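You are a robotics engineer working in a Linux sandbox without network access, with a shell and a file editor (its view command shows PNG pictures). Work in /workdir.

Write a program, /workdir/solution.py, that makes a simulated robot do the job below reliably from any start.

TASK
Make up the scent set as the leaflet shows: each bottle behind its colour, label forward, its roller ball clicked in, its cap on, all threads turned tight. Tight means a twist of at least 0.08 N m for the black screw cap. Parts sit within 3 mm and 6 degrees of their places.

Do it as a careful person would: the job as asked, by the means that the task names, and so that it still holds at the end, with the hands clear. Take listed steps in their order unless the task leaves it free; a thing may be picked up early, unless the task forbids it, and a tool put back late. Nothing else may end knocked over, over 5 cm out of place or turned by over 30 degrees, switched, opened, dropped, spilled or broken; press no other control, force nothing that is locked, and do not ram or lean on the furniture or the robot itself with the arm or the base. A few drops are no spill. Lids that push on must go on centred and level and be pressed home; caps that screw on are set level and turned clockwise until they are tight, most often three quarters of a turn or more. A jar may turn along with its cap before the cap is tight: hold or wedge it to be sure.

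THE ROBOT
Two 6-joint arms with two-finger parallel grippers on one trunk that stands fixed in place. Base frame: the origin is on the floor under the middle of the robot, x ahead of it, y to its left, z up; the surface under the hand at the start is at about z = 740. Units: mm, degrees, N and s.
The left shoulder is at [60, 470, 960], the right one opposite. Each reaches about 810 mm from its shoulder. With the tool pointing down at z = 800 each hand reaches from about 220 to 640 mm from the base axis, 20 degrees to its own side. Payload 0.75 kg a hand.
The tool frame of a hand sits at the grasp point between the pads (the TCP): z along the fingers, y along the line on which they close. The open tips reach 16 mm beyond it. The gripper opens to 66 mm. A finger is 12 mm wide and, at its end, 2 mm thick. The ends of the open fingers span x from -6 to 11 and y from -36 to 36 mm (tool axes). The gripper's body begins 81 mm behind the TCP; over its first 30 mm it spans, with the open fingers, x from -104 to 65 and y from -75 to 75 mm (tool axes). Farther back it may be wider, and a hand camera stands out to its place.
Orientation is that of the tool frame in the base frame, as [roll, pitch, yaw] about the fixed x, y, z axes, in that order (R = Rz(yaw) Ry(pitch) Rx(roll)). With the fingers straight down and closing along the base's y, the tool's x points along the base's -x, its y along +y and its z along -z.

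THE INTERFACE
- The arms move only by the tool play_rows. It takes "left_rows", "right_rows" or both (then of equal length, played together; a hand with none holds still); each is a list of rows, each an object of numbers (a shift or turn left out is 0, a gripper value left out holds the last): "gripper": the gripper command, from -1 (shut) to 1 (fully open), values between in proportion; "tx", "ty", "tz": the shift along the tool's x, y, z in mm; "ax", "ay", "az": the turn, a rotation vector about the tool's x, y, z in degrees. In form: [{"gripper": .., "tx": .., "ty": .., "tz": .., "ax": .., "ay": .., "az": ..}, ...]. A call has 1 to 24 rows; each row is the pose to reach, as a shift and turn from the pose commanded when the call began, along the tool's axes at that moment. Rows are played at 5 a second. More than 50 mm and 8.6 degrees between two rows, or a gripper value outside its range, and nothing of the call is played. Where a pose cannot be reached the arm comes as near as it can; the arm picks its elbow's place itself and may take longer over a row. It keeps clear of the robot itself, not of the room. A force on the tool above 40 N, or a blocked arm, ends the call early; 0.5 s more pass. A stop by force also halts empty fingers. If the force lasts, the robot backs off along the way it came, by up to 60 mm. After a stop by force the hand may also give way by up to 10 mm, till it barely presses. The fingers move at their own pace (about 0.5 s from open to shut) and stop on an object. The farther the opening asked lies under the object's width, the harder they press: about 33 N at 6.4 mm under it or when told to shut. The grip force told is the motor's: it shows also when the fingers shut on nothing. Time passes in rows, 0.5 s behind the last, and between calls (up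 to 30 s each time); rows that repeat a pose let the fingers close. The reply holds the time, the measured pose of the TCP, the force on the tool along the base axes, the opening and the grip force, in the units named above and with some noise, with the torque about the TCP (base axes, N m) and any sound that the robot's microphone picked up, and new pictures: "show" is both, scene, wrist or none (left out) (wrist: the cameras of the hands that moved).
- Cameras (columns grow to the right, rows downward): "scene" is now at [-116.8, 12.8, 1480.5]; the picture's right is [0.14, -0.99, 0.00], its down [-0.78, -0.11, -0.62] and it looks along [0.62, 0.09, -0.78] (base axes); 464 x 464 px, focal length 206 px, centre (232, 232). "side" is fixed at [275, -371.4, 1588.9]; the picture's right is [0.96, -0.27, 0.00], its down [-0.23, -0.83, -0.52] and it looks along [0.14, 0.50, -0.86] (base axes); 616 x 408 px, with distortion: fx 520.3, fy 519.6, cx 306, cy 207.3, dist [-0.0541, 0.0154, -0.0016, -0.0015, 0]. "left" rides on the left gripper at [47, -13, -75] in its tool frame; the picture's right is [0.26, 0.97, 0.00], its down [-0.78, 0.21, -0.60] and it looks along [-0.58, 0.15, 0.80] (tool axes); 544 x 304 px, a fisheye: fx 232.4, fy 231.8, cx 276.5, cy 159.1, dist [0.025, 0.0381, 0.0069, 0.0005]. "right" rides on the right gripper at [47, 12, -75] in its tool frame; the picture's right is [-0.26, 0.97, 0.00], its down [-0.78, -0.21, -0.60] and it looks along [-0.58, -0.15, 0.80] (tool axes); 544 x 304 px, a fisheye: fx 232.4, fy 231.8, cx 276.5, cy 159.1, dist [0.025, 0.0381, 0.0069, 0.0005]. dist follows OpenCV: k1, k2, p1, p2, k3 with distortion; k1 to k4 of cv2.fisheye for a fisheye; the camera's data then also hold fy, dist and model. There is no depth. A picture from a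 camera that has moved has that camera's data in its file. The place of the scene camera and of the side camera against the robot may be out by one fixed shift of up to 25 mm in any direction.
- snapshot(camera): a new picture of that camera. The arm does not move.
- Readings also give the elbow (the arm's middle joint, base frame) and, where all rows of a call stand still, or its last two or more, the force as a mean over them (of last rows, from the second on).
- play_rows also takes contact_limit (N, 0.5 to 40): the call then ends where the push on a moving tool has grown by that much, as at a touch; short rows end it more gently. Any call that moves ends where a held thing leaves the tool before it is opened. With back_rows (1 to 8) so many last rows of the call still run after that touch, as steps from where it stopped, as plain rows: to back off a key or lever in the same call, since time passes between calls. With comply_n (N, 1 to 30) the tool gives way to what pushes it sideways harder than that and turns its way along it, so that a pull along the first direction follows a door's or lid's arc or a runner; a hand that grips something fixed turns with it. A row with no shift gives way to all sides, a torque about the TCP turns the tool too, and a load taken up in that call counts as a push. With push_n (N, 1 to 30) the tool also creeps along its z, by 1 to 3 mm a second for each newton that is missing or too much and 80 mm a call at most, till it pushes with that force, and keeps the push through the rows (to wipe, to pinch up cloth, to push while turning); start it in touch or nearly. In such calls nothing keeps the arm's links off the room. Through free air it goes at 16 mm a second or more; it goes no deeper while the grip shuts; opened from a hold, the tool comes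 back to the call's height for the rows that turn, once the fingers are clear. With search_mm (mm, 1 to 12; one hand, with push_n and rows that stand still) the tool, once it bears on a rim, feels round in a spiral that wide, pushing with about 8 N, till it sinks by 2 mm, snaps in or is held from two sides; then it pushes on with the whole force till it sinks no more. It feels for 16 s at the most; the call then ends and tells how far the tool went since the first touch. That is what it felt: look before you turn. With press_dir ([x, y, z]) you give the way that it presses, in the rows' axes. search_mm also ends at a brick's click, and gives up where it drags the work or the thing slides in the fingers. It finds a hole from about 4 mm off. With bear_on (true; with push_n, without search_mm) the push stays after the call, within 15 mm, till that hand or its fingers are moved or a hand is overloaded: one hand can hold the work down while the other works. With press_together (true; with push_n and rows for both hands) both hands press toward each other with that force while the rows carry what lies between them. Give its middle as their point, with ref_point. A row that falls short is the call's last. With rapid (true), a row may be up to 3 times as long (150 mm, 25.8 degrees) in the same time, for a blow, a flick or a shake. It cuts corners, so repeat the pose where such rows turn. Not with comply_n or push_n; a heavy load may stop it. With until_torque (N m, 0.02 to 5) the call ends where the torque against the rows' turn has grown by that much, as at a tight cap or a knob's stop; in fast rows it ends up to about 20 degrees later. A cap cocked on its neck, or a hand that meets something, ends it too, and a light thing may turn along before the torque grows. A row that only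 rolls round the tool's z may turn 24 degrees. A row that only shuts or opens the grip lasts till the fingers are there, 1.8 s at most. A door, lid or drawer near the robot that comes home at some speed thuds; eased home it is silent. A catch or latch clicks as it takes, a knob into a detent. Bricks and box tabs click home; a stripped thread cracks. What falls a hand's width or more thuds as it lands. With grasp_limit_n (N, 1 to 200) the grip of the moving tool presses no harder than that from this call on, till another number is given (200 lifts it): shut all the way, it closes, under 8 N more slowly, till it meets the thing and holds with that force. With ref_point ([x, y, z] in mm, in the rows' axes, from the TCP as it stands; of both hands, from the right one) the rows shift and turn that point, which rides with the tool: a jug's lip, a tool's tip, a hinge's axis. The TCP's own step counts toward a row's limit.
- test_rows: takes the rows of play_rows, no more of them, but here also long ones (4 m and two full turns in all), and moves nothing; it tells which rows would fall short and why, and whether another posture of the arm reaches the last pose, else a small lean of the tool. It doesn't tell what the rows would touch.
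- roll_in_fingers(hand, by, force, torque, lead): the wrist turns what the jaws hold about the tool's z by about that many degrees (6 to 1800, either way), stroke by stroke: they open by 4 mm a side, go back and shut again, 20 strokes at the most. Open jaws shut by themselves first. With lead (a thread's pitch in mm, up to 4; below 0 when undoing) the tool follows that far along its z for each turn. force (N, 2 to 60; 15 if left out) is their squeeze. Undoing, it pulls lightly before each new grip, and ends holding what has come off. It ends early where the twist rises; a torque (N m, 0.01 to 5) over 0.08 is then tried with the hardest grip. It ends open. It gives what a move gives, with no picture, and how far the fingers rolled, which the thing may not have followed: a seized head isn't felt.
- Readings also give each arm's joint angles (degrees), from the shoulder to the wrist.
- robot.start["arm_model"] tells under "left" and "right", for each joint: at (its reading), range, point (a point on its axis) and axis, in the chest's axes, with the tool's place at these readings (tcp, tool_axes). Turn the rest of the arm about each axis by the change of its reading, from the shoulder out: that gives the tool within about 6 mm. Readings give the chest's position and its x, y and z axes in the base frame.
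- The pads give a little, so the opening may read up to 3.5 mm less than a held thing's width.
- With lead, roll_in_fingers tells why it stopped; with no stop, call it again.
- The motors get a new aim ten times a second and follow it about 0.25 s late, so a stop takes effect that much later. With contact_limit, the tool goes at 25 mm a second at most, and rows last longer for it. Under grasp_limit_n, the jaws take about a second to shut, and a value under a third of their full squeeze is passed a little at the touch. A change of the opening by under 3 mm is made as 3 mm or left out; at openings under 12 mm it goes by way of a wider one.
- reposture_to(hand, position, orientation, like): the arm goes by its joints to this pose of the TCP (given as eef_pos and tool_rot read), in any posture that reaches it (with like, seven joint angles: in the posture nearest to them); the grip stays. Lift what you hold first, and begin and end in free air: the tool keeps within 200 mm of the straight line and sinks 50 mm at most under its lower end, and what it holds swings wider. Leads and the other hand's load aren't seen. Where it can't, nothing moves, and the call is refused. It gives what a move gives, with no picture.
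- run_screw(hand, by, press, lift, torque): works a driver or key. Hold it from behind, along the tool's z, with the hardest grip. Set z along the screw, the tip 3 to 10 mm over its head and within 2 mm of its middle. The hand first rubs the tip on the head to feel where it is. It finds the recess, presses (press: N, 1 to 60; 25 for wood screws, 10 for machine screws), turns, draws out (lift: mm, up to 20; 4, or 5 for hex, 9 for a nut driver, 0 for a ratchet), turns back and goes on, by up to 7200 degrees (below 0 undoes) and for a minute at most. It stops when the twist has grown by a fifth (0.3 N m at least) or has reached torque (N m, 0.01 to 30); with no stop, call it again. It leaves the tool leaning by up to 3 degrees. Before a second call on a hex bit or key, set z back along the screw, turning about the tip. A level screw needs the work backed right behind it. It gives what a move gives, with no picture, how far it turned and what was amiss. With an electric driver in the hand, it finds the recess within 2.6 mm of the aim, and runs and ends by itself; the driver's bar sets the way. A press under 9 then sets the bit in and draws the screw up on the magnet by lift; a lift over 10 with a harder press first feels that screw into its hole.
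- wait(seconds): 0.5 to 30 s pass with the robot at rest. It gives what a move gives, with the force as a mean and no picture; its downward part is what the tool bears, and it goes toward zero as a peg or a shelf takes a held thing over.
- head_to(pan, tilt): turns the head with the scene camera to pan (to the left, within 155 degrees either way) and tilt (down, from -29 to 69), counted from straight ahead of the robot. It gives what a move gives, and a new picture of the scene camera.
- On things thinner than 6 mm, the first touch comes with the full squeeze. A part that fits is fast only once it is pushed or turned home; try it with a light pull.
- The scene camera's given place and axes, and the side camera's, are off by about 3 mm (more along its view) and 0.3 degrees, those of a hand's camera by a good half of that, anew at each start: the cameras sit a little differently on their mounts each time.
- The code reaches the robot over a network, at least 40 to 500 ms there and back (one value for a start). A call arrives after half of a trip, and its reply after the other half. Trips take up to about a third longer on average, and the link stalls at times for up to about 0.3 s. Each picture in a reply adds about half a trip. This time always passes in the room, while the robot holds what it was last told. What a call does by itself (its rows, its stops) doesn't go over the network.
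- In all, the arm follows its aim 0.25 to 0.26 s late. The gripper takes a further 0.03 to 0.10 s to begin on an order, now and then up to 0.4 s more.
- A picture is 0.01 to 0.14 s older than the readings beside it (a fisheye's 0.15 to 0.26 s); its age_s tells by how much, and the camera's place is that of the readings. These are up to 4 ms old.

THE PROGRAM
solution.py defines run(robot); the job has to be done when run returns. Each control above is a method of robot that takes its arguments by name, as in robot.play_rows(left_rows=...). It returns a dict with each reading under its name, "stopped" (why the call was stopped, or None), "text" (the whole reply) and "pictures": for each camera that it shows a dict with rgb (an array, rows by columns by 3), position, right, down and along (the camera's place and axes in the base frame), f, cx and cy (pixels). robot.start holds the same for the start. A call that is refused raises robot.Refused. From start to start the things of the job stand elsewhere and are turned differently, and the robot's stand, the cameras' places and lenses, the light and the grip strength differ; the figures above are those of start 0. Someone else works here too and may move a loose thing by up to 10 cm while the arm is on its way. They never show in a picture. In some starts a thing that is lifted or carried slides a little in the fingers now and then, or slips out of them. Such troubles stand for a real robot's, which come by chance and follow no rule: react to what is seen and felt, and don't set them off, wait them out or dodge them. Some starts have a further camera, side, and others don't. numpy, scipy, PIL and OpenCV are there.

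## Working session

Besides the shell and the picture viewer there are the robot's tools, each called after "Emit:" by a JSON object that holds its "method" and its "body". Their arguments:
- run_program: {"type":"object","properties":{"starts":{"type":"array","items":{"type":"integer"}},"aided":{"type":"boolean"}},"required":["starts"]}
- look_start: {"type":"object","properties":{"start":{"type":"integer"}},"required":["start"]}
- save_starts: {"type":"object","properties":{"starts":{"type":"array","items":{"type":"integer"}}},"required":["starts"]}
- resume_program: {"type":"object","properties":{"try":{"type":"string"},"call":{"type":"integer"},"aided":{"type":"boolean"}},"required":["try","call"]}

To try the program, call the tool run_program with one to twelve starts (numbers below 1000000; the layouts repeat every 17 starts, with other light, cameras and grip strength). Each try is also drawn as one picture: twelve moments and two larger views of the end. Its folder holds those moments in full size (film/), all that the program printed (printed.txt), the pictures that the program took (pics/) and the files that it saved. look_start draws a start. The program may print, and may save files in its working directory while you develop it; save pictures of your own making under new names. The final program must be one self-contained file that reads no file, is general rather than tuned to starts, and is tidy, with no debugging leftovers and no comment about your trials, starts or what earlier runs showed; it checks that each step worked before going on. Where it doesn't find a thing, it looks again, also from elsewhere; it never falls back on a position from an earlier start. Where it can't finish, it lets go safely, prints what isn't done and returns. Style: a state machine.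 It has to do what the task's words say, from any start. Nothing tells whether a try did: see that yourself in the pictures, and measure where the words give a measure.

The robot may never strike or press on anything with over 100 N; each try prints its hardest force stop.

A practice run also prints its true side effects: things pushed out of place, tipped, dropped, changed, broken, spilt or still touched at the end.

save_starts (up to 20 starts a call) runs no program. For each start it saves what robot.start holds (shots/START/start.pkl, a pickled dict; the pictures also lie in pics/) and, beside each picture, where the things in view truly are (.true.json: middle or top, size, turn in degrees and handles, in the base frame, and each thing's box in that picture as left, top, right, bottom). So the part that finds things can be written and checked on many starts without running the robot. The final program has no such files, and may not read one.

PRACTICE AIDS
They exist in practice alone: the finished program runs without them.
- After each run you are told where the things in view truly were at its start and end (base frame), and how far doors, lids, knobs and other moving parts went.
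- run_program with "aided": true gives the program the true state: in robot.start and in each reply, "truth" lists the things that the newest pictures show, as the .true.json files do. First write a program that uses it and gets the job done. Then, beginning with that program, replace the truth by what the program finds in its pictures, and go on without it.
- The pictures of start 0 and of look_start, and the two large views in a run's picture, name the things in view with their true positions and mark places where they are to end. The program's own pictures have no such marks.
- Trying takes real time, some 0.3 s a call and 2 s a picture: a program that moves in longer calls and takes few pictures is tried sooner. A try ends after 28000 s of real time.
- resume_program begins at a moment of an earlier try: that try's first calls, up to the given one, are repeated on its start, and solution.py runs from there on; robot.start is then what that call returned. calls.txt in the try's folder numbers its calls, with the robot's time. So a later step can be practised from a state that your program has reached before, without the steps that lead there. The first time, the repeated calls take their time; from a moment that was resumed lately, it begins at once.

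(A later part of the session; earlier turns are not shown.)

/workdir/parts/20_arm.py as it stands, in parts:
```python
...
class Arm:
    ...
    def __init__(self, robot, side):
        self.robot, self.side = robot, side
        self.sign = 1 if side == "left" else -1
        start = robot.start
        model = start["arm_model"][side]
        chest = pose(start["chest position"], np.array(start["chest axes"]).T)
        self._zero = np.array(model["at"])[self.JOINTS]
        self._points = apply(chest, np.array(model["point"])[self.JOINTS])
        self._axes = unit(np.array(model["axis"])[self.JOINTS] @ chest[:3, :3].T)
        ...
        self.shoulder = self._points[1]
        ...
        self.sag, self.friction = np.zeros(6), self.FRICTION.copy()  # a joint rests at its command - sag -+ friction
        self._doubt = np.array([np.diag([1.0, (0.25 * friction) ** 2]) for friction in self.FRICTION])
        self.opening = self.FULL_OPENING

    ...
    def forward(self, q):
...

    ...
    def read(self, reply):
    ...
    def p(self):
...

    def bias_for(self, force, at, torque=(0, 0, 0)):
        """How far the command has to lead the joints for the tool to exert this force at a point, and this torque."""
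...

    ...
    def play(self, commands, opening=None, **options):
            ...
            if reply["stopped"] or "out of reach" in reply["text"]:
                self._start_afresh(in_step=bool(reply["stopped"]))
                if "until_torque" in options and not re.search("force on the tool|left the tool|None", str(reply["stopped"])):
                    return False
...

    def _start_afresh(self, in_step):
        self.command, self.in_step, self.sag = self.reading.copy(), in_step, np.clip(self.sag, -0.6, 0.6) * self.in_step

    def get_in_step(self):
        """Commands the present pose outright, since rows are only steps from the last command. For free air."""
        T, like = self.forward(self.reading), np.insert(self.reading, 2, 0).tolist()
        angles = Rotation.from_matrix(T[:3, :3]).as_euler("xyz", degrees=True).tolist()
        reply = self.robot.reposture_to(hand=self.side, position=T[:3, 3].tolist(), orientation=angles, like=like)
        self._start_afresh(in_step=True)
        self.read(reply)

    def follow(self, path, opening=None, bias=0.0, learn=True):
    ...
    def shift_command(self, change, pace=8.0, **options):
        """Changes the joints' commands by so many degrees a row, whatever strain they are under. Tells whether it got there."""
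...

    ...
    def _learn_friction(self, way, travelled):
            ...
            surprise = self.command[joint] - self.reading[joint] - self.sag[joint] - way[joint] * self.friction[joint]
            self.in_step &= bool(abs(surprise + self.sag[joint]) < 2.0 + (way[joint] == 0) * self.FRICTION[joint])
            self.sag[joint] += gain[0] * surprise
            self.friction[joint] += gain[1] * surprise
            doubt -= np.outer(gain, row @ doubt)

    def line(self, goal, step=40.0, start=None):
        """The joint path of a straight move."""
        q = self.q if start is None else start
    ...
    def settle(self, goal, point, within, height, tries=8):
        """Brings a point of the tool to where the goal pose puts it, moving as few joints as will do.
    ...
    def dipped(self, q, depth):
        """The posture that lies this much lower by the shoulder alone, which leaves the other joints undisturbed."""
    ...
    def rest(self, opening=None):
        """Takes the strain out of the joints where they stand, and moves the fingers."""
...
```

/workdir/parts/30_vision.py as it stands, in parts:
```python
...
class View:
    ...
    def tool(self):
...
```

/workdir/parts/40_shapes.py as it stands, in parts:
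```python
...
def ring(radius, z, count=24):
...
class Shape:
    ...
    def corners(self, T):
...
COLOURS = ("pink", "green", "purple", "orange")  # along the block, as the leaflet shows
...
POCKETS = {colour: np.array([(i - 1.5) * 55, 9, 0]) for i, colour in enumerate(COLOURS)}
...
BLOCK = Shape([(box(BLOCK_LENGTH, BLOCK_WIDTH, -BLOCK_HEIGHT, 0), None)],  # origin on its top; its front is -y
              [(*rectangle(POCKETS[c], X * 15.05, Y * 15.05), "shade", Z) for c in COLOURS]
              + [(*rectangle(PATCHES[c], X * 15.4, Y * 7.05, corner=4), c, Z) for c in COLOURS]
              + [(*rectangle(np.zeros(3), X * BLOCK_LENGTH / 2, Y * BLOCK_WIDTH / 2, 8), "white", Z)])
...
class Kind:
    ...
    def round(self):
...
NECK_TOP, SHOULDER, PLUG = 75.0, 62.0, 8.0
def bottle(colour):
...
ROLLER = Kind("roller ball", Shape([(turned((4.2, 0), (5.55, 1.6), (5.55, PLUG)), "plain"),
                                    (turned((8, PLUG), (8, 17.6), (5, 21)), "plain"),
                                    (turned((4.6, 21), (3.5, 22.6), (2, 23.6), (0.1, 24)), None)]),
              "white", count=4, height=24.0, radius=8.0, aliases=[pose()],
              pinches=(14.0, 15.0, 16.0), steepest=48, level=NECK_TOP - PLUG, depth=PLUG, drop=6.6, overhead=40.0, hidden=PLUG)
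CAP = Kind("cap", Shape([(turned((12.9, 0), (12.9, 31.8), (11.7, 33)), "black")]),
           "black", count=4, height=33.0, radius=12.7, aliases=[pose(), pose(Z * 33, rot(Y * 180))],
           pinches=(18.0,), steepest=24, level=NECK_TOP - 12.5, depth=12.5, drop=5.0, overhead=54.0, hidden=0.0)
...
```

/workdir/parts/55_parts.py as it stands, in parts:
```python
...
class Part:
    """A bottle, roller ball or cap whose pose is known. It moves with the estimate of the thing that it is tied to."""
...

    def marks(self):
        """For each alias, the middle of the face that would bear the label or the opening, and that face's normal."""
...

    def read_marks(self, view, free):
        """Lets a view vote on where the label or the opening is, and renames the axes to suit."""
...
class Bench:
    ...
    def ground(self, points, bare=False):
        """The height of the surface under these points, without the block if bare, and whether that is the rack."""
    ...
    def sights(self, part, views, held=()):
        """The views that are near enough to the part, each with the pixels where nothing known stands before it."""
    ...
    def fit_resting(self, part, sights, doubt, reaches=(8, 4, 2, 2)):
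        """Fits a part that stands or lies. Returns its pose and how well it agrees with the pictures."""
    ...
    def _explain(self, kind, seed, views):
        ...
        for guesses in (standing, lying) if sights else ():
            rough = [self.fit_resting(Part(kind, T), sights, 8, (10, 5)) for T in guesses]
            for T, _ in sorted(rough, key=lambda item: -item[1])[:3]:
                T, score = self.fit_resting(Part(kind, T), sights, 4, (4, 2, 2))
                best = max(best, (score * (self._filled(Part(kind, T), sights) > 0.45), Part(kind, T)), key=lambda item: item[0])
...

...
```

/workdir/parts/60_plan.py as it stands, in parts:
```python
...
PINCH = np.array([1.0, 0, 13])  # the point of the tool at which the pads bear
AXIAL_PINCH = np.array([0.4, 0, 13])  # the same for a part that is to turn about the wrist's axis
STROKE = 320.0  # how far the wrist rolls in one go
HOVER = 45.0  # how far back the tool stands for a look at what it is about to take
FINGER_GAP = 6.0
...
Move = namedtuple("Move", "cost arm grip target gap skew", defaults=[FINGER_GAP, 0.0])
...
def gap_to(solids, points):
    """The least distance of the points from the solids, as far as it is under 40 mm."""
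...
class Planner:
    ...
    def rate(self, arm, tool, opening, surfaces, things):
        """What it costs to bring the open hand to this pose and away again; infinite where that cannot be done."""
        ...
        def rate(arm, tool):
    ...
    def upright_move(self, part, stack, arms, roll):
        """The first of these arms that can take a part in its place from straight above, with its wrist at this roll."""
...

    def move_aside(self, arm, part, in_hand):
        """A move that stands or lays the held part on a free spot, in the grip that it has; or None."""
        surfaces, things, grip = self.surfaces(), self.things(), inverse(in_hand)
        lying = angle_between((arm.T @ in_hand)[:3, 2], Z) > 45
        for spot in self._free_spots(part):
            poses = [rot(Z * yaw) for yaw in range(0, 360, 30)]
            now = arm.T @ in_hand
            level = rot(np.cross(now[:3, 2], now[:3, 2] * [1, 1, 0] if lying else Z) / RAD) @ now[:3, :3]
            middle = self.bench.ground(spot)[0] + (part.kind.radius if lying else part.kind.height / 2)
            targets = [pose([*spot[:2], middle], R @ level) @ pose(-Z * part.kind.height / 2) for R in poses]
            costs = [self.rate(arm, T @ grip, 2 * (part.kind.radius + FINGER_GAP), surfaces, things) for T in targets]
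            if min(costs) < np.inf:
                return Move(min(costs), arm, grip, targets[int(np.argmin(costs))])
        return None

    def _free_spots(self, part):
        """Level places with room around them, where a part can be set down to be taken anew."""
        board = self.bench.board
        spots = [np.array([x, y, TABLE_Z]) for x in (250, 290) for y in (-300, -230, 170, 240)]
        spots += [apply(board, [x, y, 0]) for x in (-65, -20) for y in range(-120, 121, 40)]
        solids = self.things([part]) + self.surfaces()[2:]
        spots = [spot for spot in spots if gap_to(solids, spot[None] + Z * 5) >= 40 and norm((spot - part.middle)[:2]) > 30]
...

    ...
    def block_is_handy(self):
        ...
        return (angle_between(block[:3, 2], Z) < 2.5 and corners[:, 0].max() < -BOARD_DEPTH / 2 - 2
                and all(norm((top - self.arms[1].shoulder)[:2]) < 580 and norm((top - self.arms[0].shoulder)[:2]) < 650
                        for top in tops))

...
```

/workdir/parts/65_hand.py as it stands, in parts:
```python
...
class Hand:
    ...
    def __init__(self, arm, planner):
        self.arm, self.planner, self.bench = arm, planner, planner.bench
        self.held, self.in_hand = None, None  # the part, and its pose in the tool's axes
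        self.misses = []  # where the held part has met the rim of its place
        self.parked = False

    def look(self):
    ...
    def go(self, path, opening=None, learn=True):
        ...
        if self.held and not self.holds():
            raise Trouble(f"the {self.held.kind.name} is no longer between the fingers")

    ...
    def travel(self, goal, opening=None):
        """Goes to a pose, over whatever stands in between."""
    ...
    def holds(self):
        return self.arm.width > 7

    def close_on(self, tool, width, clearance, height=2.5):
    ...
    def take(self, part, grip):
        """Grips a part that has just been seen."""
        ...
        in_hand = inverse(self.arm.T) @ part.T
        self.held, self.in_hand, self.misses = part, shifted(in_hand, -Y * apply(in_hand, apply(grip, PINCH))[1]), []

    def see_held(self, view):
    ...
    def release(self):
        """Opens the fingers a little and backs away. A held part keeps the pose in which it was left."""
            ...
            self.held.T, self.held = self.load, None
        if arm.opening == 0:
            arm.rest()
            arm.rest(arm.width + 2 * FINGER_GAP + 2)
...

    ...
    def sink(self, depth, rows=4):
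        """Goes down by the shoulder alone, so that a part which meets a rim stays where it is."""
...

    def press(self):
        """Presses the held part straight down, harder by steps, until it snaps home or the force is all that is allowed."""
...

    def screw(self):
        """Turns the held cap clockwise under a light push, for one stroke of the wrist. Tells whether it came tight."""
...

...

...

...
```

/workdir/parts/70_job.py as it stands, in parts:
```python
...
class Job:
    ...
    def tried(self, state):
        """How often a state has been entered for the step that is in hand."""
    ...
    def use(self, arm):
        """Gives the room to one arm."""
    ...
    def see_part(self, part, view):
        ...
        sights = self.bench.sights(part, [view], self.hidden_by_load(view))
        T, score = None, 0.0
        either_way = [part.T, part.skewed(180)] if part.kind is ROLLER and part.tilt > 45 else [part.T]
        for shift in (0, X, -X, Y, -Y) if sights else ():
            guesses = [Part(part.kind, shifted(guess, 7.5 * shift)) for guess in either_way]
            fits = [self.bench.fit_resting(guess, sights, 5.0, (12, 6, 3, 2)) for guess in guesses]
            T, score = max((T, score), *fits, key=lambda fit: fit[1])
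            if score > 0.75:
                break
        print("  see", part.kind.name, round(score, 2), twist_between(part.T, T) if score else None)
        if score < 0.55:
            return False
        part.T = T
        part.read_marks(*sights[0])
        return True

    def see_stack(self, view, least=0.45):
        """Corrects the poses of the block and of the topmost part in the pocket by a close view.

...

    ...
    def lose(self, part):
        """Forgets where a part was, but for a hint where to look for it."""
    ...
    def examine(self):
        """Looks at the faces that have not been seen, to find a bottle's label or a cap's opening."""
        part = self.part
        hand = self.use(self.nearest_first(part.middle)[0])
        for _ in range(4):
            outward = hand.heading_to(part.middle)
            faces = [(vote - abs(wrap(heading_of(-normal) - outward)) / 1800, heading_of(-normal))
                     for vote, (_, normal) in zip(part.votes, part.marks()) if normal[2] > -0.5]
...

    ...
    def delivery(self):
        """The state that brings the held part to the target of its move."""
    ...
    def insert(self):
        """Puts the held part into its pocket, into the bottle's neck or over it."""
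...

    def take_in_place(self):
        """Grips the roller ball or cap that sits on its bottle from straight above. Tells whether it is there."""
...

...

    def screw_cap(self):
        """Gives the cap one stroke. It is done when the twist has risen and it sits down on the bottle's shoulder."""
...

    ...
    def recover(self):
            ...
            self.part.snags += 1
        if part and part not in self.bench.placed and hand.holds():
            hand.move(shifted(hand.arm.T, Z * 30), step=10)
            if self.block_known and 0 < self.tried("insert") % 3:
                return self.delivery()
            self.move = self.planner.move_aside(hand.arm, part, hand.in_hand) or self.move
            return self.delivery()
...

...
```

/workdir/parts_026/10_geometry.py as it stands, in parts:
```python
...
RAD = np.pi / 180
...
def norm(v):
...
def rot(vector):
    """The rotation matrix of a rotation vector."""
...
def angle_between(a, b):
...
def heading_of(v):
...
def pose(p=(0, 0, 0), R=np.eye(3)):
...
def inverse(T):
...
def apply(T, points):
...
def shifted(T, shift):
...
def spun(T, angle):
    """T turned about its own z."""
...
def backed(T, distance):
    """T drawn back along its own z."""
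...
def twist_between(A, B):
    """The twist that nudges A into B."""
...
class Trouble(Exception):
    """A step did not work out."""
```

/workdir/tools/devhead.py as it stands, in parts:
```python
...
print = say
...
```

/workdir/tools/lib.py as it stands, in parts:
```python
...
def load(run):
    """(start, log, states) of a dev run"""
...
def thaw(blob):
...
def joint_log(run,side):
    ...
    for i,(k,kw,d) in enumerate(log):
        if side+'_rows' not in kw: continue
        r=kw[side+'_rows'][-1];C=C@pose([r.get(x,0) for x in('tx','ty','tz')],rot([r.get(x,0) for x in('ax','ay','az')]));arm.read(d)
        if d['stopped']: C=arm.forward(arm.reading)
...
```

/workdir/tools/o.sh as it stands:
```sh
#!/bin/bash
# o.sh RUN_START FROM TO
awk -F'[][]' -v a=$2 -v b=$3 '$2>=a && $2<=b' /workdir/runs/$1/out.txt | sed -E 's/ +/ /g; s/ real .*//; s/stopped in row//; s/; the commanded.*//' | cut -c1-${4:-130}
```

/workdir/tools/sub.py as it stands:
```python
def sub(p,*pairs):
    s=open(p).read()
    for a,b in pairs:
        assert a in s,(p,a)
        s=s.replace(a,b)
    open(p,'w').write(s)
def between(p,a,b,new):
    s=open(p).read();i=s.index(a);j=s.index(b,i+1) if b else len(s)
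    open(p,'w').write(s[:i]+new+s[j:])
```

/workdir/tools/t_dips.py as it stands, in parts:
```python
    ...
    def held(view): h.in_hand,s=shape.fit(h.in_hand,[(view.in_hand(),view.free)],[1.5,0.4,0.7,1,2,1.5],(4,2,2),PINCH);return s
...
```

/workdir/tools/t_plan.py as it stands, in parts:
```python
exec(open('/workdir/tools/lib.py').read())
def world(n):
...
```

```bash
cd /workdir && cat tools/calls.py | head -20; grep -c reposture runs/029_*/calls.txt; python3 tools/calls.py 029_start194 right 203 218 q | cut -c1-190; grep -n reposture runs/029_start194/calls.txt | cut -c1-60; Q=1 python3 tools/pics.py 029_start194 310 312 343 345 348 352 359 361 381 383 459 461
```

```text
import sys; sys.path.insert(0,'/workdir/tools')
from lib import *
run,side,a,b=sys.argv[1],sys.argv[2],int(sys.argv[3]),int(sys.argv[4])
st,log,S=load(run)
for c,n,cq,rq,d in joint_log(run,side):
    if a<=c<=b:
        r=log[c-1][1][side+'_rows'][-1]
        print(c,n,'row',[round(r[k],1) for k in('tx','ty','tz','ax','ay','az')],'pos',d[side+'_eef_pos'],'F',d[side+'_wrist_force'],'w',d[side+'_width'],*(['q',rq.round(1),'lead',(cq-rq).round(2)] if len(sys.argv)>5 else []))
runs/029_start187/calls.txt:1
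runs/029_start188/calls.txt:0
runs/029_start190/calls.txt:2
runs/029_start192/calls.txt:0
runs/029_start194/calls.txt:5
runs/029_start195/calls.txt:0
runs/029_start197/calls.txt:0
runs/029_start198/calls.txt:0
runs/029_start199/calls.txt:0
runs/029_start200/calls.txt:0
runs/029_start203/calls.txt:3
204 3 row [4.9, -0.6, 24.7, 0.4, 0.6, 0.1] pos [471.5, -68.2, 801.6] F [-9.4, -10.5, 3.6] w 28.0 q [  46.3   48.8   63.7   -6.8   58.2 -145.6] lead [-0.02 -2.21  0.08  0.58 -0.81  0.16]
205 4 row [0.6, 0.8, 20.1, -0.1, -0.1, 0.5] pos [478.1, -67.5, 781.4] F [-11.2, -11.1, 3.2] w 28.0 q [  45.9   51.8   62.    -6.8   56.9 -145.6] lead [ 0.16 -2.51  0.51  0.45 -0.8   0.6 ]
206 4 row [-2.8, -2.3, -2.4, 0.0, -0.4, -0.4] pos [477.9, -67.9, 783.1] F [-7.6, -9.1, 1.8] w 28.0 q [  45.9   51.8   61.6   -6.8   57.6 -145.6] lead [ 0.47 -2.79  1.05  0.66 -1.07  0.29]
207 4 row [0.8, -1.4, -1.6, 0.1, 0.1, 0.0] pos [476.7, -66.2, 783.4] F [-9.1, -11.9, 1.2] w 28.0 q [  46.    51.9   61.5   -6.7   57.7 -145.6] lead [ 0.38 -2.8   0.77  0.58 -0.84  0.32]
208 4 row [1.4, 3.1, 0.1, -0.1, -0.1, 0.4] pos [476.8, -65.4, 783.8] F [-6.3, -6.0, 1.8] w 28.0 q [  46.1   51.8   61.5   -6.8   57.5 -145.1] lead [-0.05 -2.77  0.7   0.78 -0.49 -0.09]
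209 4 row [-0.1, 0.8, -0.2, -0.2, -0.1, 0.4] pos [474.8, -63.9, 783.6] F [1.2, 1.2, 0.3] w 28.0 q [  46.4   51.8   61.5   -7.    57.6 -144.7] lead [-0.37 -2.8   0.67  0.86 -0.37 -0.17]
210 2 row [0.3, 1.4, 0.3, -0.2, -0.0, 0.5] pos [476.5, -67.5, 783.6] F [4.0, 4.0, 1.2] w 28.0 q [  46.1   51.8   61.6   -7.1   57.9 -144.1] lead [-0.14 -2.74  0.63  0.84 -0.61 -0.26]
211 2 row [-0.8, -2.1, -0.4, 0.0, 0.2, 0.2] pos [477.2, -67.1, 785.3] F [-11.7, -12.0, 2.5] w 14.4 q [  46.1   51.8   61.2   -7.2   58.3 -144.1] lead [ 0.11 -2.84  1.15  0.77 -1.23  0.28]
212 5 row [9.0, -1.8, -34.4, 0.4, 0.4, -0.1] pos [475.5, -68.6, 801.0] F [1.5, 1.3, -7.5] w 14.4 q [  46.1   50.8   59.9   -7.    61.9 -144.3] lead [ 0.02 -4.72  0.95  0.96 -0.93 -0.24]
213 5 row [-3.8, -1.5, -43.9, -0.2, -0.4, -0.2] pos [464.4, -67.7, 846.7] F [6.3, 5.2, -6.1] w 14.4 q [  47.    45.4   61.    -6.8   66.  -144.1] lead [-0.07 -4.37  0.81  0.85 -0.53 -0.29]
215 24 row [-52.9, -70.7, -30.1, 0.8, -7.7, 113.3] pos [390.5, -17.3, 843.3] F [11.5, 15.2, -4.9] w 14.4 q [ 54.2  44.8  62.5  -0.9  66.8 -26.2] lead [ 0.19 -6.65  0.6   0.38 -0.64  0.19]
216 24 row [-32.2, 81.3, -19.6, -6.6, 3.6, 113.0] pos [314.0, 24.8, 859.2] F [5.0, 7.7, -7.2] w 14.4 q [61.2 42.3 64.1  5.  67.3 91.8] lead [ 0.38 -6.56  0.18 -0.34 -0.63  0.29]
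217 13 row [44.0, -5.9, -6.3, 1.8, 2.9, 56.5] pos [275.0, 44.1, 871.1] F [9.0, 19.9, -2.8] w 14.4 q [ 64.8  41.   64.5   7.6  67.3 150.7] lead [ 0.35 -6.37  0.37 -0.29 -0.37  0.42]
15:15 27.2 s reposture_to
214:214 323.0 s reposture_to
416:416 590.6 s reposture_to
611:611 908.3 s reposture_to
700:700 1064.2 s reposture_to
```

```bash
cd /workdir && python3 - <<'E'
import sys; sys.path.insert(0,'tools')
from sub import *
sub('tools/lib.py',("        if side+'_rows' not in kw: continue\n","        if k=='reposture_to' and kw['hand']==side: C=pose(kw['position'],Rotation.from_euler('xyz',kw['orientation'],degrees=True).as_matrix())\n        if side+'_rows' not in kw: continue\n"))
E
cat > tools/sags.py <<'E'
import sys; sys.path.insert(0,'/workdir/tools')
from lib import *
for d in sorted(sum([glob.glob(f'/workdir/runs/{r}*') for r in sys.argv[1:]],[])):
    S=pickle.load(open(d+'/states.pkl','rb'))
    J=[thaw(b) for a,n,b in S if n in('click_roller','screw_cap')]
    print(d[-3:],'sag',np.median([j.arms[1].sag for j in J],0),'fric',np.median([j.arms[1].friction for j in J],0))
E
python3 tools/sags.py 028 029;  python3 tools/calls.py 029_start194 right 340 365 q | cut -d' ' -f1,2,10- | cut -c1-170
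```

```text
189 sag [-0.01 -0.31 -0.04  0.03  0.01 -0.04] fric [0.11 0.83 0.37 0.08 0.26 0.11]
191 sag [ 0.02 -0.52 -0.27  0.13  0.06  0.06] fric [0.11 0.82 0.39 0.09 0.23 0.21]
193 sag [-0.02 -0.39  0.06  0.27 -0.21 -0.09] fric [0.1  0.84 0.34 0.11 0.24 0.14]
196 sag [-0.01 -0.45 -0.09  0.18 -0.05 -0.04] fric [0.18 0.81 0.36 0.14 0.21 0.13]
201 sag [ 0.08 -0.18  0.02  0.1  -0.02  0.12] fric [0.13 0.81 0.33 0.12 0.2  0.17]
202 sag [ 0.05 -0.59 -0.27 -0.03  0.07  0.14] fric [0.17 0.82 0.46 0.15 0.21 0.13]
187 sag [ 0.01 -0.63 -0.21  0.01 -0.03  0.14] fric [0.15 0.75 0.42 0.13 0.25 0.12]
188 sag [-0.03 -0.42  0.01  0.17 -0.11  0.03] fric [0.12 0.78 0.47 0.16 0.23 0.12]
190 sag [ 0.06 -0.64 -0.28  0.02  0.    0.17] fric [0.16 0.83 0.35 0.13 0.15 0.12]
192 sag [ 0.02 -0.39  0.08  0.03  0.02  0.3 ] fric [0.16 0.91 0.38 0.11 0.15 0.17]
194 sag [ 0.06 -1.04 -0.51 -0.12 -0.01  0.28] fric [0.16 0.83 0.34 0.1  0.15 0.1 ]
195 sag [ 0.08 -0.26 -0.01  0.08  0.1   0.06] fric [0.1  0.79 0.46 0.13 0.21 0.14]
197 sag [ 0.03 -0.19 -0.13  0.16  0.09  0.  ] fric [0.12 0.82 0.43 0.07 0.2  0.15]
198 sag [ 0.06 -0.42 -0.03  0.04 -0.07  0.13] fric [0.15 0.81 0.43 0.15 0.2  0.14]
199 sag [-0.03 -0.3  -0.07  0.22 -0.02 -0.13] fric [0.17 0.8  0.34 0.16 0.15 0.13]
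200 sag [ 0.04 -0.33  0.08  0.09 -0.12  0.08] fric [0.11 0.79 0.35 0.12 0.22 0.18]
203 sag [ 0.15 -1.01 -0.17 -0.05 -0.26  0.18] fric [0.09 0.93 0.41 0.06 0.2  0.14]
340 5 pos [562.5, -65.0, 809.3] F [19.0, 17.6, -6.3] w 14.4 q [  39.9   54.8   53.1   -4.5   48.4 -167.9] lead [ 0.04 -1.95 -1.13 -0.01  0.66  0.04]
341 24 pos [451.1, -53.0, 822.8] F [16.4, 16.1, -4.0] w 14.4 q [ 44.5  48.1  60.7   7.3  64.4 -69.8] lead [ 0.14 -2.16 -0.34  0.13  0.17  0.22]
342 18 pos [303.5, -56.1, 879.2] F [12.7, 15.2, -5.5] w 14.4 q [50.3 38.8 70.4 22.8 85.  58.2] lead [ 0.35 -1.99 -0.46  0.06  0.43  0.65]
344 6 pos [284.8, -51.5, 857.1] F [2.4, 2.1, 2.4] w 14.4 q [52.2 38.7 75.1 23.5 79.8 58. ] lead [ 0.28 -0.26 -0.47  0.15  0.2   0.14]
346 5 pos [283.9, -51.8, 851.3] F [-6.4, -9.4, 12.9] w 14.4 q [52.2 39.7 74.6 23.8 80.3 58.4] lead [ 0.15  0.55 -0.34 -0.29 -0.22 -0.01]
347 2 pos [285.7, -51.6, 858.2] F [9.9, 13.5, -4.5] w 14.4 q [52.2 38.6 75.  23.3 79.8 58.3] lead [-0.12 -1.94 -0.13 -0.04 -0.18 -0.03]
349 4 pos [285.3, -52.0, 855.8] F [-5.1, -6.6, 1.9] w 14.4 q [52.2 39.  74.8 23.3 80.  58.5] lead [ 0.08 -0.42 -0.58  0.04 -0.01  0.15]
350 5 pos [284.6, -53.0, 851.3] F [-6.6, -10.4, 10.5] w 14.4 q [52.1 39.7 74.5 23.6 80.5 58.9] lead [ 0.19  0.61 -0.43 -0.17 -0.28 -0.06]
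351 2 pos [286.3, -51.5, 856.8] F [11.7, 14.3, -4.5] w 14.4 q [52.1 38.5 75.3 23.5 79.3 58.6] lead [ 0.33 -1.91 -0.31  0.05  0.02 -0.1 ]
353 5 pos [285.5, -52.3, 851.1] F [-7.2, -9.9, 13.1] w 14.4 q [52.  39.4 75.  23.8 79.6 58.6] lead [ 0.18  0.62 -0.48 -0.19 -0.1   0.29]
354 2 pos [284.6, -50.4, 856.3] F [11.0, 14.2, -4.7] w 14.4 q [52.4 38.6 75.2 23.3 79.3 59.1] lead [ 0.13 -1.99 -0.13  0.18 -0.11  0.15]
356 5 pos [284.1, -50.6, 850.8] F [-5.9, -8.9, 11.2] w 14.4 q [52.3 39.4 75.  23.7 79.4 59.1] lead [ 0.15  0.63 -0.46 -0.24  0.06  0.12]
357 5 pos [285.0, -49.7, 880.1] F [1.5, 2.0, -7.5] w 14.4 q [52.3 37.3 72.9 23.6 83.2 60.6] lead [ 0.11 -2.23 -0.74 -0.08  0.33  0.52]
358 2 pos [303.9, -57.9, 880.3] F [-10.6, -11.6, -1.0] w 14.4 q [50.1 38.3 71.  22.9 84.7 58.4] lead [ 0.21  0.05 -1.86 -0.18  0.82  0.19]
360 7 pos [283.2, -50.4, 856.3] F [2.0, 1.2, 4.2] w 14.4 q [52.5 38.6 75.3 23.5 79.4 58.4] lead [ 0.23 -0.24 -0.21  0.04 -0.08  0.57]
362 2 pos [283.5, -50.9, 856.2] F [-1.7, -1.6, -3.1] w 14.4 q [52.5 38.6 75.3 23.4 79.4 58.7] lead [-0.16 -1.08 -0.84 -0.01  0.23  0.03]
363 2 pos [284.0, -51.3, 856.3] F [0.5, 1.4, -3.0] w 14.4 q [52.4 38.6 75.3 23.4 79.5 58.7] lead [-0.18 -1.09 -0.79 -0.01  0.21  0.37]
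364 5 pos [283.9, -51.9, 850.9] F [-7.2, -11.2, 12.4] w 14.4 q [52.3 39.6 74.7 23.6 80.  59.3] lead [ 0.16  0.57 -0.22 -0.21 -0.31 -0.33]
365 2 pos [285.4, -50.7, 857.5] F [9.0, 11.6, -4.8] w 14.4 q [52.4 38.4 75.3 23.1 79.2 59.4] lead [ 0.18 -1.87 -0.21 -0.05 -0.3  -0.06]
```

View /workdir/v/a.png

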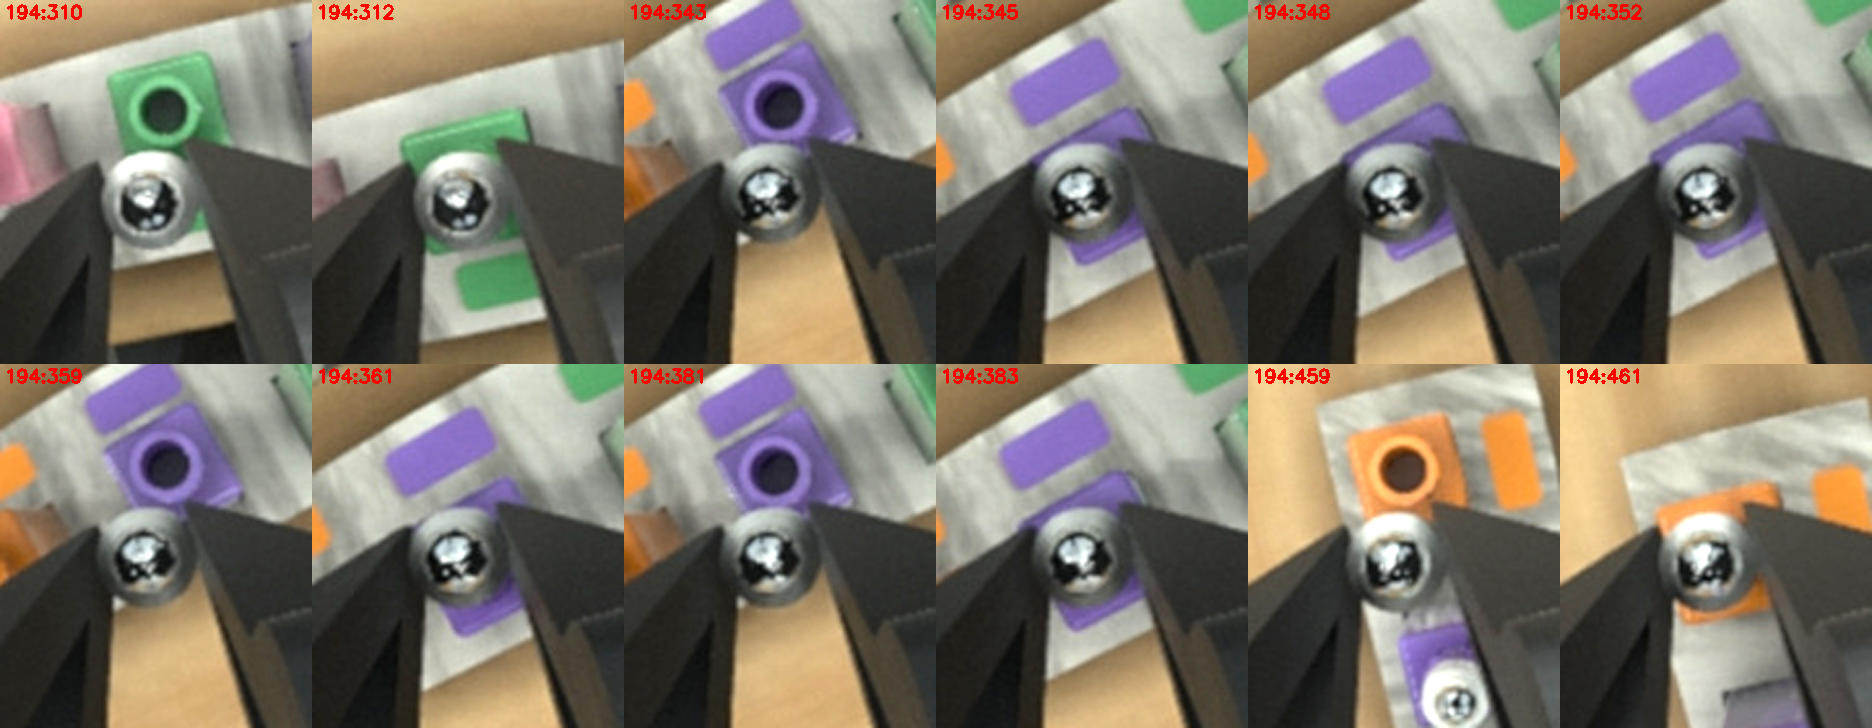

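```bash
cd /workdir && python3 - <<'E'
import sys; sys.path.insert(0,'tools')
from sub import *
sub('parts/20_arm.py',("""                self._start_afresh(in_step=bool(reply["stopped"]))
""","""                self.command, self.sag, self.in_step = self.reading.copy(), self._own_sag.copy(), bool(reply["stopped"])
"""),("""    def _start_afresh(self, in_step):
        self.command, self.in_step, self.sag = self.reading.copy(), in_step, np.clip(self.sag, -0.6, 0.6) * self.in_step

""",""),("""        T, like = self.forward(self.reading), np.insert(self.reading, 2, 0).tolist()
""","""        command = self.reading + self._own_sag
        T, like = self.forward(command), np.insert(command, 2, 0).tolist()
"""),("""        reply = self.robot.reposture_to(hand=self.side, position=T[:3, 3].tolist(), orientation=angles, like=like)
        self._start_afresh(in_step=True)
        self.read(reply)
""","""        self.read(self.robot.reposture_to(hand=self.side, position=T[:3, 3].tolist(), orientation=angles, like=like))
        self.command, self.sag, self.in_step = command, self._own_sag.copy(), True
"""),("""            self.in_step &= bool(abs(surprise + self.sag[joint]) < 2.0 + (way[joint] == 0) * self.FRICTION[joint])
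""","""            self.in_step &= bool(max(abs(surprise) - (way[joint] == 0) * self.FRICTION[joint], abs(self.sag[joint])) < 2.2)
"""),("""            doubt -= np.outer(gain, row @ doubt)
""","""            doubt -= np.outer(gain, row @ doubt)
        if self.in_step and travelled > 10:
            self._own_sag = np.clip(self.sag, -1.3, 1.3)
"""),("""        self._doubt = np.array(""","""        self._own_sag = self.sag.copy()  # as last found in step and in free air
        self._doubt = np.array("""))
E
tools/o.sh 029_start190 218 282 | grep -vE "choose|block|recover" | cut -c1-110 | head -48; tools/o.sh 029_start197 0 200 | grep -E "==|Trouble|took|see|drag" | grep -v choose | cut -c1-130 | head -44
```

```text
[219] held 0.73 0.73 [ 1.11 -0.07 -0.03 0.06 0.76 0.09]
[219] stack green bottle 0.96 [-0.93 -0.34 -0. ]
[221] held 0.82 0.82 [ 0.2 -0.09 -0.2 0.04 0.6 0.02]
[230] dipped [-0.44 -0.55 -0.27] 11.4 13
[232] held 0.77 0.77 [-0.01 -0.1 -0.04 0.05 0.05 0.03]
[236] dipped [-0.46 -0.61 -6.31] 4.4 12
[236] == click_roller green t=386
[237] press [ 0.3 0.51 -0.2 ] 4.1 
[238] press [ 0.97 0.66 -0.53] 12.5 
[239] press [ 1.39 -0.53 -2.69] 18.7 
[240] press [ 1.89 -1.47 -4.12] 20.4 
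[241] press [ 2.12 -1.73 -6.11] 23.3 
[245] stack roller ball 0.81 [-1.58 -0.61 1.08]
[245] Trouble in click_roller: the roller ball has not clicked in
[246] == click_roller green t=396
[249] stack roller ball 0.69 [-1.39 -0.04 0.9 ]
[256] took 14.2 [ 1.96 0.05 29.99] [ 64.74 41.36 67.79 1.02 70.92 -45.31]
[257] press [0.8 1.42 0.01] 4.1 
[258] press [-0.91 2. -0.39] 10.2 
[259] press [-0.49 1.5 -1.89] 18.6 
[260] HEARD snap
[260] press [-1.1 0.55 -4.81] 20.8 snap
[264] stack roller ball 0.7 [-0.39 -0.29 4.7 ]
[264] Trouble in click_roller: the roller ball has not clicked in
[265] == click_roller green t=422
[267] stack roller ball 1.0 [-0.51 0.48 -0.88]
[270] took 14.2 [ 0.29 0.05 27.33] [64.72 41.81 67.52 1.07 71.53 44.92]
[271] press [0.1 0.06 0.08] 4.5 snap
[275] stack roller ball 0.97 [-0.34 0.06 -1.87]
[275] == fetch purple t=433
[278] see roller ball 1.0 [-1.52 0.26 -0.46 0. 0. 0. ]
[282] took roller ball right 14.5 [-4.03 -0. 25.89] [-4.69 -0. 25.79]
[0] == orient None t=0
[3] == locate_block None t=6
[17] == take_stock None t=32
[33] == fetch None t=66
[37] see cap 0.95 [-0.59 0.17 0.16 0.04 -0.05 -0.12]
[41] took cap right 23.8 [18.2 0.05 17.82] [18.12 0. 18.56]
[42] == set_down None t=87
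[54] == fetch None t=101
[56] see cap 0.79 [-0.86 0.53 -1.16 0.16 -0.05 -0.57]
[59] took cap right 23.4 [14.78 0.04 23.99] [14.38 0. 25.04]
[60] == set_down None t=108
[71] == slide_block None t=123
[81] drag 1 23 [ 455.84 35.3 -159.97] 785.91 15.33 4.58 0.84 [-0.28 0.53 0.34]
[83] drag 3 23 [ 435.04 28.09 -154.14] 785.54 22.52 4.84 0.85 [-0.55 0.91 0.51]
[85] drag 5 23 [ 420.21 24.43 -147.66] 785.51 16.23 5.58 0.87 [-0.3 1.64 1.65]
[87] drag 7 23 [ 400.58 17.6 -143.3 ] 785.37 21.17 6.06 0.85 [-0.04 2.43 2.05]
[89] drag 9 23 [ 377.39 9.81 -137.32] 785.05 25.06 6.05 0.84 [-0.29 6.44 -0.63]
[91] drag 11 23 [ 356.94 2.36 -129.48] 783.02 22.16 5.73 0.84 [-1.07 4.97 0.03]
[93] drag 14 23 [ 329.82 -5.17 -120.45] 782.16 30.31 5.06 0.86 [-0.35 5.2 2. ]
[95] drag 16 23 [ 309.5 -9.51 -113.21] 781.19 22.86 4.51 0.86 [0.65 1.41 0.19]
[97] drag 19 23 [ 290.96 -14.62 -100.38] 774.37 23.23 4.63 0.86 [0.25 0.86 2.45]
[99] drag 21 23 [272.15 -19.89 -95.39] 774.11 21.58 4.7 0.84 [0.72 1.14 1.89]
[115] == slide_block None t=188
[136] == slide_block None t=228
[160] == slide_block None t=273
[188] == slide_block None t=324
[195] Trouble in slide_block: the fingers closed to 0 mm on a thing of 25 mm
[195] == recover None t=338
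[198] == locate_block None t=341
```

```bash
cd /workdir && tools/o.sh 029_start197 99 216 | grep -vE "choose" | cut -c1-130 | head -50;  python3 tools/calls.py 029_start197 left 114 196 | cut -d' ' -f1,2,10- | cut -c1-100 | grep -v "w 6[56]" | head -40; python3 - <<'E'
import sys; sys.path.insert(0,'/workdir/tools')
from lib import *
st,log,S=load('029_start197')
for a,n,b in S:
    if n=='slide_block' or 205<a<225:
        j=thaw(b);B=j.bench.block
        tops=[apply(B, POCKETS[c] + Z * 110) for c in COLOURS]
        print(a,n,B[:3,3],heading_of(B[:3,0]),angle_between(B[:3,2],Z),apply(inverse(j.bench.board), BLOCK.corners(B)[0])[:,0].max(),max(norm((t-j.arms[1].shoulder)[:2]) for t in tops),max(norm((t-j.arms[0].shoulder)[:2]) for t in tops))
E
```

```text
[99] drag 21 23 [272.15 -19.89 -95.39] 774.11 21.58 4.7 0.84 [0.72 1.14 1.89]
[104] match 0.72 [ 2.5 -2.5 0. 0.49 -0.1 2. ]
[104] block 1 [ 1.57 0.35 -0.24 -3.1 -1.61 2.08] [276.39 -21.64 775.71]
[106] block 2 [ 1.57 0.25 -0.1 -3.06 -1.57 2.11] [275.1 -20.39 774.79]
[108] block 3 [ 1.58 0.18 -0.01 -3.05 -1.57 2.17] [275.1 -19.67 774.41]
[111] match 0.7 [ 2.5 2.5 0. 0.49 -0.66 0. ]
[111] block 4 [-0.55 -0.1 0.34 -0.67 2.08 0.62] [274.25 -18.45 774.47]
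[113] block 5 [-0.54 -0.07 0.3 -0.67 2.16 0.65] [273.88 -18.5 774.32]
[115] block 6 [-0.56 -0.04 0.23 -0.63 2.23 0.68] [274.19 -18.69 774.12]
[115] == slide_block None t=188
[117] block 0.97 [-0.4 -0.27 -0.65 0. 0. 0.02]
[125] match 0.72 [ 0. 0. 0. 0.22 -0.7 0. ]
[125] block 1 [-0.56 -0.05 0.24 -0.63 2.22 0.68] [274.59 -18.91 774.07]
[127] block 2 [-0.58 -0.05 0.24 -0.61 2.24 0.66] [274.21 -18.79 773.8 ]
[129] block 3 [-0.58 -0.05 0.26 -0.6 2.23 0.66] [274.23 -18.9 773.66]
[132] match 0.73 [ 0. 0. 0. -0.1 -0.77 -0. ]
[132] block 4 [ 1.64 0.16 0.08 -2.99 -1.43 2.26] [274.24 -18.88 773.88]
[134] block 5 [ 1.62 0.19 0.02 -2.99 -1.35 2.24] [274.04 -18.69 773.81]
[136] block 6 [ 1.62 0.21 -0.02 -2.99 -1.3 2.27] [274.08 -18.52 773.77]
[136] == slide_block None t=228
[139] block 0.95 [-0.02 0.14 -0.04 0. -0. -0.01]
[149] match 0.74 [ 0. 0. 0. 0.06 -0.77 0. ]
[149] block 1 [-0.56 0.02 0.12 -0.59 2.31 0.66] [274.37 -18.61 773.7 ]
[151] block 2 [-0.57 0.02 0.13 -0.57 2.31 0.63] [273.95 -17.93 773.64]
[153] block 3 [-0.58 0.01 0.14 -0.56 2.31 0.64] [274.05 -18.15 773.55]
[156] match 0.72 [ 0. 0. 0. -0.12 -0.74 -0. ]
[156] block 4 [ 1.63 0.21 -0.02 -2.99 -1.28 2.28] [273.99 -18.21 773.74]
[158] block 5 [ 1.61 0.23 -0.06 -2.98 -1.24 2.26] [273.83 -18.1 773.79]
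[160] block 6 [ 1.62 0.25 -0.09 -2.98 -1.21 2.27] [273.8 -18.09 773.79]
[160] == slide_block None t=273
[163] block 0.95 [-0.06 0.35 0.2 0. 0. -0.04]
[177] match 0.72 [ 0. 0. 0. 0.05 -0.74 0. ]
[177] block 1 [-0.56 0.05 0.07 -0.55 2.37 0.64] [274.27 -17.87 773.87]
[179] block 2 [-0.56 0.04 0.06 -0.55 2.39 0.64] [273.97 -18.11 773.62]
[181] block 3 [-0.56 0.05 0.07 -0.55 2.39 0.63] [274.08 -18. 773.57]
[184] match 0.71 [ 0. 0. 0. -0.07 -0.83 -0. ]
[184] block 4 [ 1.62 0.24 -0.09 -2.97 -1.21 2.26] [274.17 -17.96 773.77]
[186] block 5 [ 1.61 0.26 -0.11 -2.96 -1.18 2.23] [274.01 -17.93 773.83]
[188] block 6 [ 1.61 0.28 -0.15 -2.95 -1.14 2.25] [273.97 -17.83 773.82]
[188] == slide_block None t=324
[191] block 0.95 [ 3.13 -1.84 0.08 0. -0. 0.07]
[195] Trouble in slide_block: the fingers closed to 0 mm on a thing of 25 mm
[195] == recover None t=338
[198] == locate_block None t=341
[200] locate None 0.46 [332. -58. 782.] -90.0
[202] match 0.65 [ 5. -12.5 0. 0. 0. -2. ]
[202] block 1 [-0.55 0.1 -0.02 -0.55 2.46 0.64] [335.92 -71.49 773.73]
[204] block 2 [-0.55 0.1 -0.06 -0.55 2.5 0.64] [335.51 -71.78 773.93]
[206] block 3 [-0.55 0.1 -0.06 -0.54 2.5 0.66] [335.5 -71.96 773.86]
[209] match 0.69 [ 2.5 0. 0. 0.01 -0.79 0. ]
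71 slide_block [470.17  39.91 785.36] -164.4005946156232 1.4891208037456023 88.15097649378265 716.2642347419378 642.9213452045384
115 slide_block [274.19 -18.69 774.12] -93.73573695595714 0.7349759359254213 -185.03143611861753 581.2149549348255 611.5296725276364
136 slide_block [274.08 -18.52 773.77] -93.64572553453579 0.772800902396515 -184.81684415976179 581.0761346711855 611.7022359903225
160 slide_block [273.8  -18.09 773.79] -93.63687520891543 0.741176706521339 -184.86874753415407 581.3063321606827 611.213946282443
188 slide_block [273.97 -17.83 773.82] -93.65985820159572 0.78311988118966 -184.58992664987989 581.7438823627646 610.9459380870085
213 choose [335.43 -71.77 773.97] -93.03326520086519 0.7764441339344706 -117.81472016170875 561.5861212392048 684.6965677914953
213 slide_block [335.43 -71.77 773.97] -93.03326520086519 0.7764441339344706 -117.81472016170875 561.5861212392048 684.6965677914953
```

```bash
cd /workdir && python3 - <<'E'
import sys; sys.path.insert(0,'tools')
from sub import *
sub('parts/60_plan.py',("[:2]) < 580 and","[:2]) < 595 and"),
("STROKE = 320.0","TIPS = np.array([3.5, 0, 16])  # the middle of the fingers' ends\nSTROKE = 320.0"))
between('parts/60_plan.py','    def move_aside(','    def _free_spots(','''    def move_aside(self, arm, part, in_hand):
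        """A move that stands or lays the held part on a free spot, right under it if it can be, in the grip that it has; or None."""
        kind, now, grip = part.kind, arm.T @ in_hand, inverse(in_hand)
        surfaces, things, lying = self.surfaces(), self.things(), angle_between(now[:3, 2], Z) > 45
        level = rot(np.cross(now[:3, 2], now[:3, 2] * [1, 1, 0] if lying else Z) / RAD) @ now[:3, :3]
        around = apply(now, Z * kind.height / 2) + ring(kind.height / 2 if lying else kind.radius + 5, 0, 8)
        around[:, 2] = self.bench.ground(around)[0]
        clear = np.ptp(around[:, 2]) < 1 and gap_to(things + surfaces[2:], around + Z * 5) > 8
        for spot in [around.mean(0)] * int(clear) + self._free_spots(part):
            middle = [*spot[:2], self.bench.ground(spot)[0] + (kind.radius if lying else kind.height / 2)]
            moves = []
            for yaw in range(-150, 181, 30):
                target = pose(middle, rot(Z * yaw) @ level) @ pose(-Z * kind.height / 2)
                cost = self.rate(arm, target @ grip, 2 * (kind.radius + FINGER_GAP), surfaces, things)
                moves.append(Move(cost + abs(yaw) / 30, arm, grip, target))
            best = min(moves, key=lambda move: move.cost)
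            if best.cost < np.inf:
                return best
        return None

''')
sub('parts/55_parts.py',('''    def marks(self):''','''    def either_way(self):
        """Its pose and, if it lies, the pose that has its thick body in the same place but its thin end at the other side."""
        pivot = pose(apply(self.T, Z * (self.kind.pinches[0] if self.kind.round else SHOULDER / 2)))
        return [self.T] + [spun(pivot, 180) @ inverse(pivot) @ self.T] * (self.tilt > 45 and self.kind is not CAP)

    def marks(self):'''),
('''            rough = [self.fit_resting(Part(kind, T), sights, 8, (10, 5)) for T in guesses]
            for T, _ in sorted(rough, key=lambda item: -item[1])[:3]:
''','''            rough = sorted((self.fit_resting(Part(kind, T), sights, 8, (10, 5)) for T in guesses), key=lambda item: -item[1])
            for T in [T for fit in rough[:3] for T in Part(kind, fit[0]).either_way()]:
'''))
between('parts/70_job.py','        T, score = None, 0.0\n        either_way','    def see_stack(','''        T, score = None, 0.0
        for shift in (0, X, -X, Y, -Y) if sights else ():
            for handicap, guess in zip((0, 0.08), part.either_way()):
                fit, agreement = self.bench.fit_resting(Part(part.kind, shifted(guess, 7.5 * shift)), sights, 5.0, (12, 6, 3, 2))
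                if agreement - handicap > score:
                    T, score = fit, agreement - handicap
            if score > 0.75:
                break
        print("  see", part.kind.name, round(score, 2), twist_between(part.T, T) if score else None)
        if score < 0.55:
            return False
        part.votes *= angle_between(part.T[:3, 2], T[:3, 2]) < 90
        part.T = T
        part.read_marks(*sights[0])
        return True

''')
between('parts/70_job.py','    def take_in_place(','    def screw_cap(','''    def stand_over(self, roll):
        """Brings a hand upright over the part that sits on its bottle. Returns the grip for it, or None if it is not there."""
        part, arms = self.part, sorted(self.arms, key=lambda arm: arm is not self.hand.arm)
        move = self.planner.upright_move(part, self.bench.stacks[self.colour], arms, roll)
        if move is None:
            raise Trouble(f"no hand can stand upright over the {self.colour} bottle")
        hand = self.use(move.arm)
        hand.travel(backed(part.T @ move.grip, HOVER), 2 * (part.kind.radius + FINGER_GAP))
        turn, view = part.T[:3, :3] @ move.grip[:3, :3], hand.look()
        height = self.see_stack(view)
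        if height is None:
            return None
        if part.kind is ROLLER and height < 5:  # it rests on its bead, which gives its distance better than the camera does
            ray = apply(part.T, Z * part.kind.pinches[0]) - view.eye
            part.T = shifted(part.T, ray / ray[2] * (part.kind.depth - part.kind.drop - height))
        return pose(apply(move.grip, AXIAL_PINCH), part.T[:3, :3].T @ turn) @ pose(-AXIAL_PINCH)

    def click_roller(self):
        """Presses the roller ball home, in the grip or with the fingertips on its top.

        It has to be heard to snap, or else to bear the full push several times and sit low.
        """
        part, tries = self.part, self.tried("click_roller")
        if not self.hand.held:
            grip = self.stand_over(45 if tries % 2 else -45)
            if grip is None:
                return self.lose(part)
            if tries % 3:
                self.hand.touch(pose(apply(part.T, Z * ROLLER.height), part.T @ grip) @ pose(-TIPS))
            else:
                self.hand.take(part, grip)
        hand = self.hand
        hand.press()
        hand.release()
        height = self.see_stack(hand.look())
        if height is None:
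            return self.lose(part)
        part.fast = "snap" in hand.arm.sounds.split("pop")[-1] or tries > 3 and height < 3
        if not part.fast:
            raise Trouble("the roller ball has not clicked in")
        return "choose"

''')
sub('parts/70_job.py',('''        part = self.part
        if not self.take_in_place():
            return self.lose(part)
        hand = self.hand
        tight''','''        part, grip = self.part, self.stand_over(-STROKE / 2)
        if grip is None:
            return self.lose(part)
        hand = self.hand
        hand.take(part, grip)
        tight'''),
('''        if part and part not in self.bench.placed and hand.holds():
            hand.move(shifted(hand.arm.T, Z * 30), step=10)
            if self.block_known and 0 < self.tried("insert") % 3:
                return self.delivery()
''','''        if part and part not in self.bench.placed and hand.arm.width > 7:
            if hand.holds():
                hand.move(shifted(hand.arm.T, Z * 30), step=10)
                if self.block_known and 0 < self.tried("insert") % 3:
                    return self.delivery()
            else:
                hand.hold_by_top()
'''))
sub('parts/65_hand.py',('''        return self.arm.width > 7
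''','''        """Whether the fingers are as far apart as when they took the part."""
        return abs(self.arm.width - self.held_width) < 4

    def hold_by_top(self):
        """Allows for the held part having slid down until the fingers caught its thin top end."""
        kind = self.held.kind
        self.in_hand, self.held_width = backed(self.in_hand, 0.75 * (kind.height - kind.pinches[0])), self.arm.width
'''),
('''        self.held, self.in_hand = None, None  # the part, and its pose in the tool's axes
''','''        self.held, self.in_hand, self.held_width = None, None, 0.0  # the part, its pose in the tool's axes and the opening
'''),("is no longer between the fingers","has slipped in the fingers"),
('''        self.held, self.in_hand, self.misses = part, shifted(in_hand, -Y * apply(in_hand, apply(grip, PINCH))[1]), []
''','''        self.held, self.held_width, self.misses = part, self.arm.width, []
        self.in_hand = shifted(in_hand, -Y * apply(in_hand, apply(grip, PINCH))[1])
'''),
('''        if arm.opening == 0:
            arm.rest()''','''        if arm.opening < FINGER_GAP:
            arm.rest()'''))
between('parts/65_hand.py','    def press(self):','    def screw(self):','''    def touch(self, tool):
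        """Sets the nearly shut fingers down at this pose, where their ends cup a ball."""
        self.move(backed(tool, 5), step=10, opening=4.0)
        self.arm.settle(self.arm.forward(self.arm.dipped(self.arm.line(tool)[-1], -5)), TIPS, within=1.0, height=2.0)
        self.sink(self.arm.p[2] - tool[2, 3])

    def press(self):
        """Presses straight down, harder by steps, until something snaps or gives, or the force is all that is allowed."""
        arm, start = self.arm, apply(self.arm.T, TIPS)
        self.sink(3, rows=1)
        for more in (6, 6, 5, 4, 3, 3, 2):
            print("  press", apply(arm.T, TIPS) - start, arm.push, arm.width, arm.sounds)
            if "snap" in arm.sounds or arm.push > 33 or norm(apply(arm.T, TIPS) - start) > 6:
                break
            arm.shift_command(arm.bias_for(-Z * more, self.load[:3, 3] if self.held else start))

''')
E
cat tools/resume.py; cat tools/build.sh; grep -n "== click_roller\|== insert" runs/029_start190/out.txt | sed -n 5,9p
```

```text
# resume.py RUN CALL : writes exp/resume.py with the job's state at that call
import pickle,sys,glob,base64
S=pickle.load(open(glob.glob(f'/workdir/runs/{sys.argv[1]}*/states.pkl')[0],'rb'))
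n,state,blob=[s for s in S if s[0]==int(sys.argv[2])][-1 if len(sys.argv)<4 else int(sys.argv[3])]
open('/workdir/exp/resume.py','w').write(f'\nimport base64\nRESUME = {base64.b64encode(blob)!r}\n');print(n,state,len(blob))
#!/bin/bash
# build.sh [extra files]: development build
cd /workdir; cat parts/*.py "$@" tools/devhead.py > solution.py; python3 -m py_compile solution.py && wc -l solution.py
106:[181] == insert pink t=292 real 509 cpu 15
114:[198] == click_roller pink t=322 real 559 cpu 16
125:[215] == insert green t=352 real 605 cpu 17
133:[236] == click_roller green t=386 real 665 cpu 17
144:[246] == click_roller green t=396 real 688 cpu 17
```

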